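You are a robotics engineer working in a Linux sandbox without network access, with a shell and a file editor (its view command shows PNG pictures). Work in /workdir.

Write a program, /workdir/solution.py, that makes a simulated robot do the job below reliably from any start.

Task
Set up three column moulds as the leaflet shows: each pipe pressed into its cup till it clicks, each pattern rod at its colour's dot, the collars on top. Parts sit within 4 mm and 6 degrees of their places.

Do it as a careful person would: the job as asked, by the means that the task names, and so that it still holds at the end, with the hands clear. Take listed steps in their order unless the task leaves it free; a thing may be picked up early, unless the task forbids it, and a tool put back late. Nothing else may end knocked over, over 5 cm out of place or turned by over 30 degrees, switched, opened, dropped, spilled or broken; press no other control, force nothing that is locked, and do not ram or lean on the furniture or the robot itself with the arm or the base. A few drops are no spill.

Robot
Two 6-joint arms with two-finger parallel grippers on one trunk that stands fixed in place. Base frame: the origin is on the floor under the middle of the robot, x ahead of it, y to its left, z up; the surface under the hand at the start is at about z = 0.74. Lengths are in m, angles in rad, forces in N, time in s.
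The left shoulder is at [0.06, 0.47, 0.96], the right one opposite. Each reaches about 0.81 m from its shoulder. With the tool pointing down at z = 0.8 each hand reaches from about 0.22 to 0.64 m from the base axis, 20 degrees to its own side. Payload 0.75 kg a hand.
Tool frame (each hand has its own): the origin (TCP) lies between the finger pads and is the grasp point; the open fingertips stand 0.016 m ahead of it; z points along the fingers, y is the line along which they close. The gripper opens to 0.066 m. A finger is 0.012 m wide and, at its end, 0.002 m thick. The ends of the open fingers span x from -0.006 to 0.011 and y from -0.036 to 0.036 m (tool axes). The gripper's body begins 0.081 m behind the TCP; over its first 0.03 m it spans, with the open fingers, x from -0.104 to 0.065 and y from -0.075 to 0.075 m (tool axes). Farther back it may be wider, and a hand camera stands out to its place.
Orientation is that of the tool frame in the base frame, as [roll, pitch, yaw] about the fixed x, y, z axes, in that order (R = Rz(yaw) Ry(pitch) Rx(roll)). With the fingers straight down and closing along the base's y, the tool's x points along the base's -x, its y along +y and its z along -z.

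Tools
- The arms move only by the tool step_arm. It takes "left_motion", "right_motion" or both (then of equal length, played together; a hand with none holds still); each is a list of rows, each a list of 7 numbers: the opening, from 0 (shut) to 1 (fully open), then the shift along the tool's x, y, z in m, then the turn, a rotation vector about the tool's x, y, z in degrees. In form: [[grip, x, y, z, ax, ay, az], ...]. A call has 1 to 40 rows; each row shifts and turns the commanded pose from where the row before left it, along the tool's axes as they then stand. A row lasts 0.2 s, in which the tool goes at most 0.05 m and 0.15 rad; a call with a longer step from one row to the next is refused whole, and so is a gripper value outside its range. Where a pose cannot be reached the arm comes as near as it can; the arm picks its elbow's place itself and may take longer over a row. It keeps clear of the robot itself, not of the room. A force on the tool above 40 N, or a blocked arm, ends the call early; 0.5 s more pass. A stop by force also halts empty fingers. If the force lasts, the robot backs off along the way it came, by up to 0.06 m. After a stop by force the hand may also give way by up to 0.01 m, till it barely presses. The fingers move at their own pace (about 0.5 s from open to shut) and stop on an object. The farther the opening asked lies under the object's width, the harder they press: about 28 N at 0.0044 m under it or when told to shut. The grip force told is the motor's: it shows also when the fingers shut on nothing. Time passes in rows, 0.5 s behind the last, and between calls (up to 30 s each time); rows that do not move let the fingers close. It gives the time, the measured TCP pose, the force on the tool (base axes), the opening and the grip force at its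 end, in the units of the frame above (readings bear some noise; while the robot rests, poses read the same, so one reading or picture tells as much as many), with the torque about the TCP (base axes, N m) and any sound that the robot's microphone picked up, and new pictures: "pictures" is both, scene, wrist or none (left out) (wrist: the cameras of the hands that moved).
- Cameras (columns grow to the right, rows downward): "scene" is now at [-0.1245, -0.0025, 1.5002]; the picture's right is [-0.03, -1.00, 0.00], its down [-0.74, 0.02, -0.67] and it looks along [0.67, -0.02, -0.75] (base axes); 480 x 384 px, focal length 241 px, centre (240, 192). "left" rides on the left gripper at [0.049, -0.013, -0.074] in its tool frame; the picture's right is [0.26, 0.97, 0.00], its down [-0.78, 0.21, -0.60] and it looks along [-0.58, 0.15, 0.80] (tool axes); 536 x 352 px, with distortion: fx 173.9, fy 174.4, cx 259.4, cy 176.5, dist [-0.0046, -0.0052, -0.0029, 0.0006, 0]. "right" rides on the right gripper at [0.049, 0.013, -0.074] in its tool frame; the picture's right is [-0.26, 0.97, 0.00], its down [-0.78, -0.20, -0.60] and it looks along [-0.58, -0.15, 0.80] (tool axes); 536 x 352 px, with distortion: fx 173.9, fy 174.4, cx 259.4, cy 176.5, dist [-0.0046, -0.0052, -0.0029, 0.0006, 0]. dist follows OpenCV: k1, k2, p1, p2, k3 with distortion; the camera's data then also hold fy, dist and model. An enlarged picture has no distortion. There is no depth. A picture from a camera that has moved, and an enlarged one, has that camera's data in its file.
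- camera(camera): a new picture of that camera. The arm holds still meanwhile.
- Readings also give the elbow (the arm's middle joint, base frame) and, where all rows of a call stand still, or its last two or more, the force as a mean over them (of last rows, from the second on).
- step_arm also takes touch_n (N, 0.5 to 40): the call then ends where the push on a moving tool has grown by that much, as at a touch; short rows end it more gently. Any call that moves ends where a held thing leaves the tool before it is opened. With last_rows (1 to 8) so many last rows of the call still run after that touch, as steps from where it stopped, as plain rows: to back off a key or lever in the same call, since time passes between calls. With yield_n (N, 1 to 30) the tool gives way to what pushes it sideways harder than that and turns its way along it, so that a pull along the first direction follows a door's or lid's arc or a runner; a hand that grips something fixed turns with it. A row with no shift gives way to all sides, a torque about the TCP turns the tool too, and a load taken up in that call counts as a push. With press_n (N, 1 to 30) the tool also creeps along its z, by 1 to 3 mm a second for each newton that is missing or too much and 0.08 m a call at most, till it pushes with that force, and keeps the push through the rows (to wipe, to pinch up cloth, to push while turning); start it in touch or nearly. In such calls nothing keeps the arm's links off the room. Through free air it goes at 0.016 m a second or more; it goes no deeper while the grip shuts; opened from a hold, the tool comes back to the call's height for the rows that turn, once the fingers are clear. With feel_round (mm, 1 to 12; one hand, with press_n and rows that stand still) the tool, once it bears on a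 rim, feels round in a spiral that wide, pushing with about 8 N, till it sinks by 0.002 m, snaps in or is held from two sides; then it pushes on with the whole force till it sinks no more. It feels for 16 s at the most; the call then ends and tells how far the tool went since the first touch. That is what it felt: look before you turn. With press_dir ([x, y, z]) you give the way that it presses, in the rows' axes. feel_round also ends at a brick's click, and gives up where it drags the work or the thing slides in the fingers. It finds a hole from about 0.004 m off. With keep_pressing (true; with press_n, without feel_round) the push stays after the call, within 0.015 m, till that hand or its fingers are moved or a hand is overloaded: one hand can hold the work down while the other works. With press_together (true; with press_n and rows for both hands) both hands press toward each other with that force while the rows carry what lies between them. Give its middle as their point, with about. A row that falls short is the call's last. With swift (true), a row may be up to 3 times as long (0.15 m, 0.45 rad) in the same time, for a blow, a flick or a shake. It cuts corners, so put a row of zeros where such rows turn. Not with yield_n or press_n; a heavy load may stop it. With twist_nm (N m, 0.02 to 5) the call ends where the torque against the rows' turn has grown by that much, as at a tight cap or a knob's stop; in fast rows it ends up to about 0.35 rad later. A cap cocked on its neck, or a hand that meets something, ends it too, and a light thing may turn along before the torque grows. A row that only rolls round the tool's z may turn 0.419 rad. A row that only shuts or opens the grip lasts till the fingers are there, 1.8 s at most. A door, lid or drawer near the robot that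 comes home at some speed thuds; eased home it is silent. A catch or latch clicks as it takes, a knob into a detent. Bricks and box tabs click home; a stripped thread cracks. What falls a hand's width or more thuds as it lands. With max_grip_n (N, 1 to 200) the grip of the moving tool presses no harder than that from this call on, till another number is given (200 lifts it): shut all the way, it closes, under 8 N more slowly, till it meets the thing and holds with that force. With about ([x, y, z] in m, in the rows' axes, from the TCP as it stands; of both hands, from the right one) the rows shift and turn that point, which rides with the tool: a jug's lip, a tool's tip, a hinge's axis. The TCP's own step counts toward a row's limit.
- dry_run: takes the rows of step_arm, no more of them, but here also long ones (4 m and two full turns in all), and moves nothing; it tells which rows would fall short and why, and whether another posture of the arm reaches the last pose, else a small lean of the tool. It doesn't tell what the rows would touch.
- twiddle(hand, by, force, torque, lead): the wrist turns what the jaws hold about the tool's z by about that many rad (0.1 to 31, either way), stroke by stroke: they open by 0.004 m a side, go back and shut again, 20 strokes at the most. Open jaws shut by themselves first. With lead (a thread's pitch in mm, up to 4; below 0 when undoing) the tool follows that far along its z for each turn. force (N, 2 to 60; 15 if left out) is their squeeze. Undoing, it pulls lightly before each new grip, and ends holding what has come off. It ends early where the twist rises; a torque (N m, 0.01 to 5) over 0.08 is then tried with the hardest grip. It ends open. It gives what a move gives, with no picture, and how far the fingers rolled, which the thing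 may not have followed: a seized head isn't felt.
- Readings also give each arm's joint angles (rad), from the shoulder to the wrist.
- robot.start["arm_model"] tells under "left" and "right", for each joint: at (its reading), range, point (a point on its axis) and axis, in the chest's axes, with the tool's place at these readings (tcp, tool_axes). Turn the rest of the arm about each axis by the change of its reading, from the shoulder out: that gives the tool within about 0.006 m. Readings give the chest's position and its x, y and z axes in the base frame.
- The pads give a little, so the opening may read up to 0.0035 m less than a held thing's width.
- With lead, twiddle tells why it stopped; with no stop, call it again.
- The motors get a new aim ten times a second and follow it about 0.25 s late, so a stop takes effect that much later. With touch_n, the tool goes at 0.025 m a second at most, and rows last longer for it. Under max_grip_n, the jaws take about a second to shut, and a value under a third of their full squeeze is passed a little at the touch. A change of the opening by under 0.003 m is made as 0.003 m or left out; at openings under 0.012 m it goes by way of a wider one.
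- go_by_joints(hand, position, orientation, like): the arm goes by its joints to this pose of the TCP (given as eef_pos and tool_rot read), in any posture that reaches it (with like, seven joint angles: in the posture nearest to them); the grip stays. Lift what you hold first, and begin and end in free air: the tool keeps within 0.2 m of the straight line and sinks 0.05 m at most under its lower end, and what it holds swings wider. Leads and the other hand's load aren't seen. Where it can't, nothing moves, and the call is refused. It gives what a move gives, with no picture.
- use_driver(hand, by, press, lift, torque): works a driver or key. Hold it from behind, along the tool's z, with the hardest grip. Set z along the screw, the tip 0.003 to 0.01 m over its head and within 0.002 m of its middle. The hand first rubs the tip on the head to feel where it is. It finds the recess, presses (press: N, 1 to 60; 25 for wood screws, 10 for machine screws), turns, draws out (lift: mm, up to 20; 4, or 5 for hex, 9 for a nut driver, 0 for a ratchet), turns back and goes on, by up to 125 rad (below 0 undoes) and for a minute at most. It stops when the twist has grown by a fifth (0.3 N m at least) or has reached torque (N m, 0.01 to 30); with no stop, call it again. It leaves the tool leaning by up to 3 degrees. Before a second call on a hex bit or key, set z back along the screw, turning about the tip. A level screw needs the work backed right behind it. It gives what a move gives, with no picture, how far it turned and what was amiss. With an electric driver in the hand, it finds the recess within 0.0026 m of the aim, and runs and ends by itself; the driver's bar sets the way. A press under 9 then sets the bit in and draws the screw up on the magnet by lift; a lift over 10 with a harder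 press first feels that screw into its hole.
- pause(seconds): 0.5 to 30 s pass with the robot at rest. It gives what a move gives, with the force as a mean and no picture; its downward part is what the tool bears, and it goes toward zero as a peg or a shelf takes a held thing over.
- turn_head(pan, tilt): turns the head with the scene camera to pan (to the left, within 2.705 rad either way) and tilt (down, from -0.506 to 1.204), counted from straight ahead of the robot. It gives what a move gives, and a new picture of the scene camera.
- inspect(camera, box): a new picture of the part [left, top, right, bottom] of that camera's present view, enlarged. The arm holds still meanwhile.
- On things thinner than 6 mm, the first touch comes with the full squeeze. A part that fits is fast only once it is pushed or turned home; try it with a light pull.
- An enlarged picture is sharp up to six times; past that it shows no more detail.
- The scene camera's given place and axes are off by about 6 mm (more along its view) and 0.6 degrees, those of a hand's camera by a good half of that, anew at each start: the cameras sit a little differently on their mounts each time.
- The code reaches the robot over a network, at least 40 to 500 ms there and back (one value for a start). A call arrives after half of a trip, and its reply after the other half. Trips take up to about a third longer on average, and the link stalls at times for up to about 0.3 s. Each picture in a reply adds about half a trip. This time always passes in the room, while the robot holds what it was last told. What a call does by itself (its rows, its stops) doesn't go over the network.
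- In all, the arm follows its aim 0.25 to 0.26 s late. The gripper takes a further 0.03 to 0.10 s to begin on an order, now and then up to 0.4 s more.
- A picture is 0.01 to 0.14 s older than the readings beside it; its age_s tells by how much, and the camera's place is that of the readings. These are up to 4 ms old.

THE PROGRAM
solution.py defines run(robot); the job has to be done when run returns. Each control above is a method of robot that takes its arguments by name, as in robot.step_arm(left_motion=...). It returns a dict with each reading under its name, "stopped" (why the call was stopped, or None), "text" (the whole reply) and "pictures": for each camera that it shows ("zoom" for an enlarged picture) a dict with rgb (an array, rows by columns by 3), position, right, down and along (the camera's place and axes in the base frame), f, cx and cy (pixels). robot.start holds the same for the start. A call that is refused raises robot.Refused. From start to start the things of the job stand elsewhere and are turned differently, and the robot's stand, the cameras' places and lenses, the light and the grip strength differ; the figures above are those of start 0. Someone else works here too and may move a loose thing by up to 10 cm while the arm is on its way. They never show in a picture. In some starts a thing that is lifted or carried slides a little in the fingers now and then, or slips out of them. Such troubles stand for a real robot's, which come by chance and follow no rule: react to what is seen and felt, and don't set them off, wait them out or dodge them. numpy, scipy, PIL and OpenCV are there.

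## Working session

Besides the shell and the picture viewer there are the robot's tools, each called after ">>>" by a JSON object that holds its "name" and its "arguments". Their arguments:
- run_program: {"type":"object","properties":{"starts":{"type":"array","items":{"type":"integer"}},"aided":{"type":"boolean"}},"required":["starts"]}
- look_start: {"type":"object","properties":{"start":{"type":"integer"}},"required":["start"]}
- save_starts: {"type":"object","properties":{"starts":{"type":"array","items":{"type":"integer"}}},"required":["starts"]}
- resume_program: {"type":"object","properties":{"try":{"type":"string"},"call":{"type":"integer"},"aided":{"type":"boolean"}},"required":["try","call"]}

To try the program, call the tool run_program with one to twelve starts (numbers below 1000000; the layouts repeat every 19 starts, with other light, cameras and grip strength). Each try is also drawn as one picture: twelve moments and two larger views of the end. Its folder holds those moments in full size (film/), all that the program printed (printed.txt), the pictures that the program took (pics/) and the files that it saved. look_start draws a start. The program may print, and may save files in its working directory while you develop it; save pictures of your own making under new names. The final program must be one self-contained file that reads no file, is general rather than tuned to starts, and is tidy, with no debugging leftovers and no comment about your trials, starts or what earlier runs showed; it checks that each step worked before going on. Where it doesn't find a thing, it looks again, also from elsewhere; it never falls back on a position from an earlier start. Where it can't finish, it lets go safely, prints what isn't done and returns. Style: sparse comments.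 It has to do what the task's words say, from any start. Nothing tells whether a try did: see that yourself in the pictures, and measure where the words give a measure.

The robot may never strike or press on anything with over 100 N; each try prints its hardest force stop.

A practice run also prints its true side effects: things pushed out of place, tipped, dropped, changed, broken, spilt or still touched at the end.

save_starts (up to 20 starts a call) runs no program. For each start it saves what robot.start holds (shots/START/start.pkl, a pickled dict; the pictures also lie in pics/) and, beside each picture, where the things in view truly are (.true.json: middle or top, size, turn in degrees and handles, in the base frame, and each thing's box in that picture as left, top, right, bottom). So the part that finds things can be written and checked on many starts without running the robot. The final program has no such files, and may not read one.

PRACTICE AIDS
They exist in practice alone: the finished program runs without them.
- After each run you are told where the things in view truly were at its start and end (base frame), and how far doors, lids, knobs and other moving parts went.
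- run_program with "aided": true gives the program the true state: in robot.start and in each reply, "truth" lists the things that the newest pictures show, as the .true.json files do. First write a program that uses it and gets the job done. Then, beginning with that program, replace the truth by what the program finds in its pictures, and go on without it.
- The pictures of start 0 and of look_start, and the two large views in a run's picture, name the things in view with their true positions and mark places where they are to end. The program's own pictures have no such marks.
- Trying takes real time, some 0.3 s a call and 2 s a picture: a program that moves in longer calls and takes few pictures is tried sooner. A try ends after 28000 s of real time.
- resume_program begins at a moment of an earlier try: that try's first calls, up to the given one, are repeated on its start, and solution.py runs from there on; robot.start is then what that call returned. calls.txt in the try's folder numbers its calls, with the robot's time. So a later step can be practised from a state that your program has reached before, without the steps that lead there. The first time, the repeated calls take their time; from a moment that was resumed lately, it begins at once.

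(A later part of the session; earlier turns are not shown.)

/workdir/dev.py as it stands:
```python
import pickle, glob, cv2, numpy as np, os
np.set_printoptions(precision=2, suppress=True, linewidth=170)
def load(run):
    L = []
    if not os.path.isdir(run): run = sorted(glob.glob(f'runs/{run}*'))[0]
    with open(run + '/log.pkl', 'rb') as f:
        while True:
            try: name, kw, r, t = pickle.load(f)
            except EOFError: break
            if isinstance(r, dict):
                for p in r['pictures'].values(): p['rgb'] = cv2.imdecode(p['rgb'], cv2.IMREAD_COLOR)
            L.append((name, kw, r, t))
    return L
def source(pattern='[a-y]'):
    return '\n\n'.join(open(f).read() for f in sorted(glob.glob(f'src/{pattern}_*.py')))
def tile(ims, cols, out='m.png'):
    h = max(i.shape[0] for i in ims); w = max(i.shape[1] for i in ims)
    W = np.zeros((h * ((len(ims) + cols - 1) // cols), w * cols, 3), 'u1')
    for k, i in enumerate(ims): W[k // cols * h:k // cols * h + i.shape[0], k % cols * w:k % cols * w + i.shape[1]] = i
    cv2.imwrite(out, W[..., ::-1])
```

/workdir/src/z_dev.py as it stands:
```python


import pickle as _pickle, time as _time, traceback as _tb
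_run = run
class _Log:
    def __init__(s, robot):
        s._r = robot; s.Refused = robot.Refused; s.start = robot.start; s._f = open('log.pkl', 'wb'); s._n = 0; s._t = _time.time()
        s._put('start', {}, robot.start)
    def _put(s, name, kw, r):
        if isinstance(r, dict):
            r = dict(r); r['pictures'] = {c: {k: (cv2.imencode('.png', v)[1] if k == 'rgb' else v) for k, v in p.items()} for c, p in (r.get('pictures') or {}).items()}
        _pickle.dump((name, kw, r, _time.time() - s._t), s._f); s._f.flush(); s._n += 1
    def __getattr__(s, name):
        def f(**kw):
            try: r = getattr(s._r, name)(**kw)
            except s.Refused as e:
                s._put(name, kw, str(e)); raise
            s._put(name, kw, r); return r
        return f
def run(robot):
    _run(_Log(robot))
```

>>> {"name": "run_program", "arguments": {"starts": [10,11,12,13,14,15,16,17,18], "aided": true}}

```text
start 10: the program ran to its end; ended at 13 s after 10 calls; force stops 0; side effects: none; picture: runs/008_start10/film.png
truly, at the start (base frame, m): end cup middle [0.376, -0.253, 0.751], turned 132.0 degrees; red pattern rod middle [0.52, -0.552, 0.81], turned -114.0 degrees; pouring collar middle [0.322, -0.601, 0.754], turned -77.0 degrees; end cup middle [0.479, -0.105, 0.751], turned -97.0 degrees; blue pattern rod middle [0.583, -0.418, 0.81], turned 53.0 degrees; pouring collar middle [0.617, -0.509, 0.754], turned 165.0 degrees; end cup middle [0.616, -0.16, 0.751], turned 161.0 degrees; yellow pattern rod middle [0.434, -0.508, 0.81], turned -168.0 degrees; pouring collar middle [0.621, -0.6, 0.754], turned -28.0 degrees; mould pipe middle [0.37, 0.041, 0.765], turned 169.0 degrees; mould pipe middle [0.495, 0.002, 0.765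], turned 143.0 degrees; mould pipe middle [0.613, -0.005, 0.765], turned 29.0 degrees; letter t middle [0.562, 0.124, 0.759], turned -90.0 degrees; brass letter holder middle [0.453, 0.25, 0.76], turned -90.0 degrees; letter r middle [0.562, 0.166, 0.759], turned -90.0 degrees; letter r middle [0.562, 0.208, 0.759], turned -90.0 degrees
truly, at the end (base frame, m): end cup middle [0.376, -0.253, 0.751], turned 132.0 degrees; red pattern rod middle [0.52, -0.552, 0.81], turned -114.0 degrees; pouring collar middle [0.322, -0.601, 0.754], turned -77.0 degrees; end cup middle [0.479, -0.105, 0.751], turned -97.0 degrees; blue pattern rod middle [0.583, -0.418, 0.81], turned 53.0 degrees; pouring collar middle [0.617, -0.509, 0.754], turned 165.0 degrees; end cup middle [0.616, -0.16, 0.751], turned 161.0 degrees; yellow pattern rod middle [0.434, -0.508, 0.81], turned -168.0 degrees; pouring collar middle [0.621, -0.6, 0.754], turned -28.0 degrees; mould pipe middle [0.37, 0.041, 0.765], turned 169.0 degrees; mould pipe middle [0.495, 0.002, 0.765], turned 143.0 degrees; mould pipe middle [0.613, -0.005, 0.765], turned 29.0 degrees; letter r middle [0.562, 0.208, 0.759], turned -90.0 degrees; letter r middle [0.562, 0.166, 0.759], turned -90.0 degrees; letter p middle [0.562, 0.25, 0.759], turned -90.0 degrees; letter d middle [0.606, 0.208, 0.759], turned -90.0 degrees
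18 [[-13, 12, 3, 3, -1, -12], [-5, 12, -2, -2, 8, -7]] None
13 [[-1, 16, 12, 3, -1, -7], [-3, -1, 32, 2, -4, 2]] None
5 [[-5, 18, 4, 1, 10, 3], [4, 4, 24, 1, -1, -7]] None

start 11: the program ran to its end; ended at 19 s after 10 calls; force stops 0; side effects: none; picture: runs/008_start11/film.png
truly, at the start (base frame, m): end cup middle [0.424, 0.016, 0.751], turned 25.0 degrees; red pattern rod middle [0.582, -0.457, 0.81], turned -42.0 degrees; pouring collar middle [0.34, -0.459, 0.754], turned 96.0 degrees; end cup middle [0.585, 0.036, 0.751], turned -84.0 degrees; blue pattern rod middle [0.625, -0.286, 0.81], turned 140.0 degrees; pouring collar middle [0.422, -0.459, 0.754], turned -81.0 degrees; end cup middle [0.599, -0.059, 0.751], turned 177.0 degrees; yellow pattern rod middle [0.462, -0.37, 0.81], turned 135.0 degrees; pouring collar middle [0.764, -0.453, 0.754], turned 94.0 degrees; mould pipe middle [0.352, 0.142, 0.765], turned -65.0 degrees; mould pipe middle [0.51, 0.155, 0.79], turned -101.0 degrees; mould pipe middle [0.589, 0.149, 0.765], turned -40.0 degrees; letter t middle [0.562, 0.274, 0.759], turned -90.0 degrees; brass letter holder middle [0.453, 0.4, 0.76], turned -90.0 degrees; letter r middle [0.562, 0.316, 0.759], turned -90.0 degrees; letter e middle [0.606, 0.274, 0.759], turned -90.0 degrees
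truly, at the end (base frame, m): end cup middle [0.424, 0.016, 0.751], turned 25.0 degrees; red pattern rod middle [0.582, -0.457, 0.81], turned -42.0 degrees; pouring collar middle [0.34, -0.459, 0.754], turned 96.0 degrees; end cup middle [0.585, 0.036, 0.751], turned -84.0 degrees; blue pattern rod middle [0.625, -0.286, 0.81], turned 140.0 degrees; pouring collar middle [0.422, -0.459, 0.754], turned -81.0 degrees; end cup middle [0.599, -0.059, 0.751], turned 177.0 degrees; yellow pattern rod middle [0.462, -0.37, 0.81], turned 135.0 degrees; pouring collar middle [0.764, -0.453, 0.754], turned 94.0 degrees; mould pipe middle [0.352, 0.142, 0.765], turned -65.0 degrees; mould pipe middle [0.51, 0.155, 0.79], turned -101.0 degrees; mould pipe middle [0.589, 0.149, 0.765], turned -40.0 degrees; letter t middle [0.562, 0.274, 0.759], turned -90.0 degrees; letter e middle [0.606, 0.274, 0.759], turned -90.0 degrees; letter r middle [0.562, 0.316, 0.759], turned -90.0 degrees; letter e middle [0.606, 0.316, 0.759], turned -90.0 degrees
15 [[-8, 12, 5, 0, 3, -3], [13, 12, 3, -3, 3, 10]] None
13 [[-1, 4, 26, 0, -7, -3], [-3, 2, 22, -2, -1, 0]] None
5 [[-6, 15, 4, -1, 5, 5], [4, 8, 19, 5, 5, -7]] None

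start 12: the program ran to its end; ended at 16 s after 10 calls; force stops 0; side effects: none; picture: runs/008_start12/film.png
truly, at the start (base frame, m): end cup middle [0.314, -0.097, 0.751], turned -42.0 degrees; red pattern rod middle [0.635, -0.324, 0.81], turned -106.0 degrees; pouring collar middle [0.381, -0.421, 0.754], turned 51.0 degrees; end cup middle [0.419, -0.083, 0.751], turned 145.0 degrees; blue pattern rod middle [0.696, -0.397, 0.81], turned 115.0 degrees; pouring collar middle [0.488, -0.462, 0.754], turned -63.0 degrees; end cup middle [0.57, 0.01, 0.751], turned 97.0 degrees; yellow pattern rod middle [0.47, -0.33, 0.81], turned -46.0 degrees; pouring collar middle [0.592, -0.499, 0.754], turned -57.0 degrees; mould pipe middle [0.428, 0.166, 0.765], turned -21.0 degrees; mould pipe middle [0.54, 0.107, 0.765], turned 119.0 degrees; mould pipe middle [0.666, 0.115, 0.765], turned 172.0 degrees; letter t middle [0.612, 0.224, 0.759], turned -90.0 degrees; brass letter holder middle [0.503, 0.35, 0.76], turned -90.0 degrees; letter r middle [0.612, 0.266, 0.759], turned -90.0 degrees; letter e middle [0.656, 0.224, 0.759], turned -90.0 degrees
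truly, at the end (base frame, m): end cup middle [0.314, -0.097, 0.751], turned -42.0 degrees; red pattern rod middle [0.635, -0.324, 0.81], turned -106.0 degrees; pouring collar middle [0.381, -0.421, 0.754], turned 51.0 degrees; end cup middle [0.419, -0.083, 0.751], turned 145.0 degrees; blue pattern rod middle [0.696, -0.397, 0.81], turned 115.0 degrees; pouring collar middle [0.488, -0.462, 0.754], turned -63.0 degrees; end cup middle [0.57, 0.01, 0.751], turned 97.0 degrees; yellow pattern rod middle [0.47, -0.33, 0.81], turned -46.0 degrees; pouring collar middle [0.592, -0.499, 0.754], turned -57.0 degrees; mould pipe middle [0.428, 0.166, 0.765], turned -21.0 degrees; mould pipe middle [0.54, 0.107, 0.765], turned 119.0 degrees; mould pipe middle [0.666, 0.115, 0.765], turned 172.0 degrees; letter t middle [0.612, 0.224, 0.759], turned -90.0 degrees; letter r middle [0.612, 0.266, 0.759], turned -90.0 degrees; letter e middle [0.656, 0.224, 0.759], turned -90.0 degrees; letter r middle [0.612, 0.308, 0.759], turned -90.0 degrees
16 [[-6, 21, -4, 0, 3, -3], [4, 17, -1, 0, 3, 0]] None
13 [[-3, 6, 21, 3, 0, -5], [-3, 4, 20, 2, 3, -3]] None
5 [[-5, 8, 20, 1, 1, 7], [4, 3, 26, 3, -4, -4]] None

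start 13: the program ran to its end; ended at 13 s after 10 calls; force stops 0; side effects: none; picture: runs/008_start13/film.png
truly, at the start (base frame, m): end cup middle [0.299, -0.018, 0.751], turned -151.0 degrees; red pattern rod middle [0.63, -0.463, 0.81], turned 155.0 degrees; pouring collar middle [0.284, -0.47, 0.754], turned 63.0 degrees; end cup middle [0.498, -0.01, 0.751], turned -75.0 degrees; blue pattern rod middle [0.618, -0.378, 0.81], turned 122.0 degrees; pouring collar middle [0.399, -0.519, 0.754], turned -139.0 degrees; end cup middle [0.621, -0.077, 0.751], turned -37.0 degrees; yellow pattern rod middle [0.371, -0.35, 0.81], turned -59.0 degrees; pouring collar middle [0.54, -0.556, 0.754], turned -137.0 degrees; mould pipe middle [0.408, 0.135, 0.765], turned -158.0 degrees; mould pipe middle [0.5, 0.103, 0.765], turned -172.0 degrees; mould pipe middle [0.631, 0.089, 0.765], turned 29.0 degrees; column leaflet middle [0.78, -0.279, 0.873], turned -90.0 degrees; brass letter holder middle [0.453, 0.35, 0.76], turned -90.0 degrees; letter t middle [0.562, 0.224, 0.759], turned -90.0 degrees; letter r middle [0.562, 0.266, 0.759], turned -90.0 degrees
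truly, at the end (base frame, m): end cup middle [0.299, -0.018, 0.751], turned -151.0 degrees; red pattern rod middle [0.63, -0.463, 0.81], turned 155.0 degrees; pouring collar middle [0.284, -0.47, 0.754], turned 63.0 degrees; end cup middle [0.498, -0.01, 0.751], turned -75.0 degrees; blue pattern rod middle [0.618, -0.378, 0.81], turned 122.0 degrees; pouring collar middle [0.399, -0.519, 0.754], turned -139.0 degrees; end cup middle [0.621, -0.077, 0.751], turned -37.0 degrees; yellow pattern rod middle [0.371, -0.35, 0.81], turned -59.0 degrees; pouring collar middle [0.54, -0.556, 0.754], turned -137.0 degrees; mould pipe middle [0.408, 0.135, 0.765], turned -158.0 degrees; mould pipe middle [0.5, 0.103, 0.765], turned -172.0 degrees; mould pipe middle [0.631, 0.089, 0.765], turned 29.0 degrees; letter t middle [0.562, 0.224, 0.759], turned -90.0 degrees; letter r middle [0.562, 0.266, 0.759], turned -90.0 degrees; letter e middle [0.606, 0.224, 0.759], turned -90.0 degrees; letter e middle [0.606, 0.266, 0.759], turned -90.0 degrees
17 [[-6, 12, 6, 0, 1, -9], [13, 14, 10, -2, -11, 12]] None
13 [[13, 13, 14, 0, 2, 5], [-3, 4, 27, 2, -4, 0]] None
5 [[1, 3, 23, -3, 1, 9], [4, 4, 28, 3, -2, -11]] None

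start 14: the program ran to its end; ended at 14 s after 10 calls; force stops 0; side effects: none; picture: runs/008_start14/film.png
truly, at the start (base frame, m): end cup middle [0.349, -0.023, 0.751], turned -127.0 degrees; red pattern rod middle [0.404, -0.338, 0.81], turned -110.0 degrees; pouring collar middle [0.465, -0.481, 0.754], turned -83.0 degrees; end cup middle [0.477, -0.015, 0.751], turned -68.0 degrees; blue pattern rod middle [0.626, -0.384, 0.81], turned -158.0 degrees; pouring collar middle [0.579, -0.511, 0.754], turned 179.0 degrees; end cup middle [0.661, -0.192, 0.751], turned 160.0 degrees; yellow pattern rod middle [0.321, -0.405, 0.81], turned 138.0 degrees; pouring collar middle [0.766, -0.533, 0.754], turned -86.0 degrees; mould pipe middle [0.363, 0.111, 0.765], turned 122.0 degrees; mould pipe middle [0.47, 0.142, 0.765], turned -148.0 degrees; mould pipe middle [0.644, 0.074, 0.765], turned 129.0 degrees; letter t middle [0.562, 0.224, 0.759], turned -90.0 degrees; brass letter holder middle [0.453, 0.35, 0.76], turned -90.0 degrees; letter r middle [0.562, 0.266, 0.759], turned -90.0 degrees
truly, at the end (base frame, m): end cup middle [0.349, -0.023, 0.751], turned -127.0 degrees; red pattern rod middle [0.404, -0.338, 0.81], turned -110.0 degrees; pouring collar middle [0.465, -0.481, 0.754], turned -83.0 degrees; end cup middle [0.477, -0.015, 0.751], turned -68.0 degrees; blue pattern rod middle [0.626, -0.384, 0.81], turned -158.0 degrees; pouring collar middle [0.579, -0.511, 0.754], turned 179.0 degrees; end cup middle [0.661, -0.192, 0.751], turned 160.0 degrees; yellow pattern rod middle [0.321, -0.405, 0.81], turned 138.0 degrees; pouring collar middle [0.766, -0.533, 0.754], turned -86.0 degrees; mould pipe middle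 [0.363, 0.111, 0.765], turned 122.0 degrees; mould pipe middle [0.47, 0.142, 0.765], turned -148.0 degrees; mould pipe middle [0.644, 0.074, 0.765], turned 129.0 degrees; letter t middle [0.562, 0.224, 0.759], turned -90.0 degrees; letter r middle [0.562, 0.266, 0.759], turned -90.0 degrees; letter e middle [0.606, 0.224, 0.759], turned -90.0 degrees; letter e middle [0.606, 0.266, 0.759], turned -90.0 degrees
17 [[-8, 16, -4, 2, 6, -9], [6, 14, 6, 0, -2, 3]] None
13 [[-3, 11, 23, 3, -3, -5], [-3, 2, 23, -2, -2, -2]] None
5 [[-6, 11, 16, 1, 5, 7], [2, 6, 16, 7, 6, -14]] None

start 15: the program ran to its end; ended at 16 s after 10 calls; force stops 0; side effects: none; picture: runs/008_start15/film.png
truly, at the start (base frame, m): end cup middle [0.364, 0.04, 0.751], turned -22.0 degrees; red pattern rod middle [0.517, -0.207, 0.81], turned 86.0 degrees; pouring collar middle [0.422, -0.238, 0.754], turned 158.0 degrees; end cup middle [0.469, 0.193, 0.751], turned -100.0 degrees; blue pattern rod middle [0.715, -0.178, 0.81], turned -176.0 degrees; pouring collar middle [0.543, -0.297, 0.754], turned -142.0 degrees; end cup middle [0.614, 0.113, 0.751], turned 89.0 degrees; yellow pattern rod middle [0.429, -0.138, 0.81], turned -51.0 degrees; pouring collar middle [0.745, -0.265, 0.754], turned 50.0 degrees; mould pipe middle [0.375, 0.259, 0.765], turned -94.0 degrees; mould pipe middle [0.407, 0.368, 0.765], turned 80.0 degrees; mould pipe middle [0.637, 0.306, 0.765], turned -161.0 degrees; letter t middle [0.562, 0.424, 0.759], turned -90.0 degrees; letter r middle [0.562, 0.466, 0.759], turned -90.0 degrees; letter e middle [0.606, 0.424, 0.759], turned -90.0 degrees; brass letter holder middle [0.453, 0.55, 0.76], turned -90.0 degrees
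truly, at the end (base frame, m): end cup middle [0.364, 0.04, 0.751], turned -22.0 degrees; red pattern rod middle [0.517, -0.207, 0.81], turned 86.0 degrees; pouring collar middle [0.422, -0.238, 0.754], turned 158.0 degrees; end cup middle [0.469, 0.193, 0.751], turned -100.0 degrees; blue pattern rod middle [0.715, -0.178, 0.81], turned -176.0 degrees; pouring collar middle [0.543, -0.297, 0.754], turned -142.0 degrees; end cup middle [0.614, 0.113, 0.751], turned 89.0 degrees; yellow pattern rod middle [0.429, -0.138, 0.81], turned -51.0 degrees; pouring collar middle [0.745, -0.265, 0.754], turned 50.0 degrees; mould pipe middle [0.375, 0.259, 0.765], turned -94.0 degrees; mould pipe middle [0.407, 0.368, 0.765], turned 80.0 degrees; mould pipe middle [0.637, 0.306, 0.765], turned -161.0 degrees; mint lip balm middle [0.464, -0.454, 0.776], turned 10.0 degrees; honey lip balm middle [0.418, -0.454, 0.776], turned -40.0 degrees; rose lip balm middle [0.464, -0.5, 0.776], turned 10.0 degrees; rose lip balm middle [0.372, -0.454, 0.776], turned -90.0 degrees
18 [[-6, 12, 6, 2, -1, -5], [16, 10, 1, -3, 6, 17]] None
13 [[4, 6, 26, 2, -5, 0], [-5, 8, 23, 0, -2, -3]] None
5 [[-3, 1, 34, -6, -6, 12], [4, 6, 30, -2, -4, -4]] None

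start 16: the program ran to its end; ended at 13 s after 10 calls; force stops 0; side effects: none; picture: runs/008_start16/film.png
truly, at the start (base frame, m): end cup middle [0.308, 0.034, 0.751], turned -34.0 degrees; red pattern rod middle [0.4, -0.086, 0.81], turned 96.0 degrees; pouring collar middle [0.319, -0.274, 0.754], turned -110.0 degrees; end cup middle [0.626, 0.059, 0.751], turned -44.0 degrees; blue pattern rod middle [0.657, -0.148, 0.81], turned -35.0 degrees; pouring collar middle [0.432, -0.275, 0.754], turned 14.0 degrees; end cup middle [0.652, 0.161, 0.751], turned 40.0 degrees; yellow pattern rod middle [0.506, -0.223, 0.81], turned -7.0 degrees; pouring collar middle [0.626, -0.291, 0.754], turned 55.0 degrees; mould pipe middle [0.435, 0.258, 0.765], turned -46.0 degrees; mould pipe middle [0.54, 0.29, 0.79], turned -100.0 degrees; mould pipe middle [0.647, 0.268, 0.765], turned 97.0 degrees; letter e middle [0.606, 0.424, 0.759], turned -90.0 degrees; letter r middle [0.562, 0.508, 0.759], turned -90.0 degrees; brass letter holder middle [0.453, 0.55, 0.76], turned -90.0 degrees; steel thumb nut middle [0.664, 0.434, 0.754], turned 90.0 degrees
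truly, at the end (base frame, m): end cup middle [0.308, 0.034, 0.751], turned -34.0 degrees; red pattern rod middle [0.4, -0.086, 0.81], turned 96.0 degrees; pouring collar middle [0.319, -0.274, 0.754], turned -110.0 degrees; end cup middle [0.626, 0.059, 0.751], turned -44.0 degrees; blue pattern rod middle [0.657, -0.148, 0.81], turned -35.0 degrees; pouring collar middle [0.432, -0.275, 0.754], turned 14.0 degrees; end cup middle [0.652, 0.161, 0.751], turned 40.0 degrees; yellow pattern rod middle [0.506, -0.223, 0.81], turned -7.0 degrees; pouring collar middle [0.626, -0.291, 0.754], turned 55.0 degrees; mould pipe middle [0.435, 0.258, 0.765], turned -46.0 degrees; mould pipe middle [0.54, 0.29, 0.79], turned -100.0 degrees; mould pipe middle [0.647, 0.268, 0.765], turned 97.0 degrees; mint lip balm middle [0.464, -0.454, 0.776], turned 10.0 degrees; honey lip balm middle [0.418, -0.454, 0.776], turned -40.0 degrees; rose lip balm middle [0.464, -0.5, 0.776], turned 10.0 degrees; rose lip balm middle [0.372, -0.454, 0.776], turned -90.0 degrees
17 [[-6, 5, 15, 2, -4, 0], [-1, 16, -6, -3, 10, -5]] None
13 [[3, 14, 5, 0, 7, 2], [2, 8, 10, 2, 8, 5]] None
5 [[-5, 11, 8, 2, 8, 10], [6, 10, 16, 1, 5, -2]] None

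start 17: the program ran to its end; ended at 13 s after 10 calls; force stops 0; side effects: none; picture: runs/008_start17/film.png
truly, at the start (base frame, m): end cup middle [0.339, 0.036, 0.751], turned 167.0 degrees; red pattern rod middle [0.584, -0.263, 0.81], turned 21.0 degrees; pouring collar middle [0.365, -0.273, 0.754], turned -138.0 degrees; end cup middle [0.522, 0.2, 0.751], turned -89.0 degrees; blue pattern rod middle [0.646, -0.024, 0.81], turned 98.0 degrees; pouring collar middle [0.477, -0.264, 0.754], turned -107.0 degrees; end cup middle [0.636, 0.092, 0.751], turned 48.0 degrees; yellow pattern rod middle [0.354, -0.125, 0.81], turned -145.0 degrees; pouring collar middle [0.752, -0.282, 0.754], turned -118.0 degrees; mould pipe middle [0.332, 0.172, 0.765], turned 29.0 degrees; mould pipe middle [0.467, 0.309, 0.765], turned 52.0 degrees; mould pipe middle [0.618, 0.261, 0.765], turned 161.0 degrees; letter t middle [0.562, 0.424, 0.759], turned -90.0 degrees; letter r middle [0.562, 0.466, 0.759], turned -90.0 degrees; letter e middle [0.606, 0.424, 0.759], turned -90.0 degrees; brass letter holder middle [0.453, 0.55, 0.76], turned -90.0 degrees
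truly, at the end (base frame, m): end cup middle [0.339, 0.036, 0.751], turned 167.0 degrees; red pattern rod middle [0.584, -0.263, 0.81], turned 21.0 degrees; pouring collar middle [0.365, -0.273, 0.754], turned -138.0 degrees; end cup middle [0.522, 0.2, 0.751], turned -89.0 degrees; blue pattern rod middle [0.646, -0.024, 0.81], turned 98.0 degrees; pouring collar middle [0.477, -0.264, 0.754], turned -107.0 degrees; end cup middle [0.636, 0.092, 0.751], turned 48.0 degrees; yellow pattern rod middle [0.354, -0.125, 0.81], turned -145.0 degrees; pouring collar middle [0.752, -0.282, 0.754], turned -118.0 degrees; mould pipe middle [0.332, 0.172, 0.765], turned 29.0 degrees; mould pipe middle [0.467, 0.309, 0.765], turned 52.0 degrees; mould pipe middle [0.618, 0.261, 0.765], turned 161.0 degrees; mint lip balm middle [0.464, -0.454, 0.776], turned 10.0 degrees; honey lip balm middle [0.418, -0.454, 0.776], turned -40.0 degrees; rose lip balm middle [0.464, -0.5, 0.776], turned 10.0 degrees; rose lip balm middle [0.372, -0.454, 0.776], turned -90.0 degrees
17 [[-8, 14, 3, 2, 3, -3], [6, 21, 3, 0, 1, 5]] None
13 [[6, 6, 23, -2, -1, 3], [-5, 9, 15, 3, 1, 0]] None
5 [[-1, 8, 22, -3, -4, 7], [4, 4, 28, 5, -4, -7]] None

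start 18: the program ran to its end; ended at 15 s after 10 calls; force stops 0; side effects: none; picture: runs/008_start18/film.png
truly, at the start (base frame, m): end cup middle [0.291, 0.01, 0.751], turned 31.0 degrees; red pattern rod middle [0.486, -0.227, 0.81], turned 16.0 degrees; pouring collar middle [0.318, -0.247, 0.754], turned -89.0 degrees; end cup middle [0.403, 0.082, 0.751], turned -87.0 degrees; blue pattern rod middle [0.573, -0.21, 0.81], turned -64.0 degrees; pouring collar middle [0.551, -0.328, 0.754], turned -95.0 degrees; end cup middle [0.639, 0.072, 0.751], turned -162.0 degrees; yellow pattern rod middle [0.386, -0.159, 0.81], turned -164.0 degrees; pouring collar middle [0.66, -0.244, 0.754], turned -98.0 degrees; mould pipe middle [0.359, 0.223, 0.765], turned -73.0 degrees; mould pipe middle [0.535, 0.308, 0.79], turned -73.0 degrees; mould pipe middle [0.705, 0.267, 0.765], turned 63.0 degrees; rose lip balm middle [0.372, -0.454, 0.776], turned -90.0 degrees; honey lip balm middle [0.418, -0.454, 0.776], turned -40.0 degrees; mint lip balm middle [0.464, -0.454, 0.776], turned 10.0 degrees
truly, at the end (base frame, m): end cup middle [0.291, 0.01, 0.751], turned 31.0 degrees; red pattern rod middle [0.486, -0.227, 0.81], turned 16.0 degrees; pouring collar middle [0.318, -0.247, 0.754], turned -89.0 degrees; end cup middle [0.403, 0.082, 0.751], turned -87.0 degrees; blue pattern rod middle [0.573, -0.21, 0.81], turned -64.0 degrees; pouring collar middle [0.551, -0.328, 0.754], turned -95.0 degrees; end cup middle [0.639, 0.072, 0.751], turned -162.0 degrees; yellow pattern rod middle [0.386, -0.159, 0.81], turned -164.0 degrees; pouring collar middle [0.66, -0.244, 0.754], turned -98.0 degrees; mould pipe middle [0.359,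 0.223, 0.765], turned -73.0 degrees; mould pipe middle [0.535, 0.308, 0.79], turned -73.0 degrees; mould pipe middle [0.705, 0.267, 0.765], turned 63.0 degrees; mint lip balm middle [0.464, -0.454, 0.776], turned 10.0 degrees; honey lip balm middle [0.418, -0.454, 0.776], turned -40.0 degrees; rose lip balm middle [0.464, -0.5, 0.776], turned 10.0 degrees; rose lip balm middle [0.372, -0.454, 0.776], turned -90.0 degrees
16 [[-4, 17, -1, 2, 6, -2], [4, 16, 6, 0, -2, 3]] None
13 [[-4, 11, 10, 0, 7, -2], [-5, 6, 18, 2, 1, 2]] None
5 [[-6, 1, 30, 1, -4, 3], [4, 10, 23, 1, -6, -9]] None
```

```bash
cd /workdir
python3 -c "
from dev import *
R=[f'runs/007_start{s}' for s in range(10)]+[f'runs/008_start{s}' for s in range(10,19)]
ims=[]
for r in R[1:13]:
    L=load(r); z=[l for l in L if l[0]=='inspect']; ims.append(z[0][2]['pictures']['zoom']['rgb'])
print([i.shape for i in ims])
tile(ims,4)
"
```

```text
[(384, 480, 3), (384, 480, 3), (384, 480, 3), (384, 480, 3), (384, 480, 3), (384, 480, 3), (384, 480, 3), (384, 480, 3), (384, 480, 3), (384, 480, 3), (384, 480, 3), (384, 480, 3)]
```

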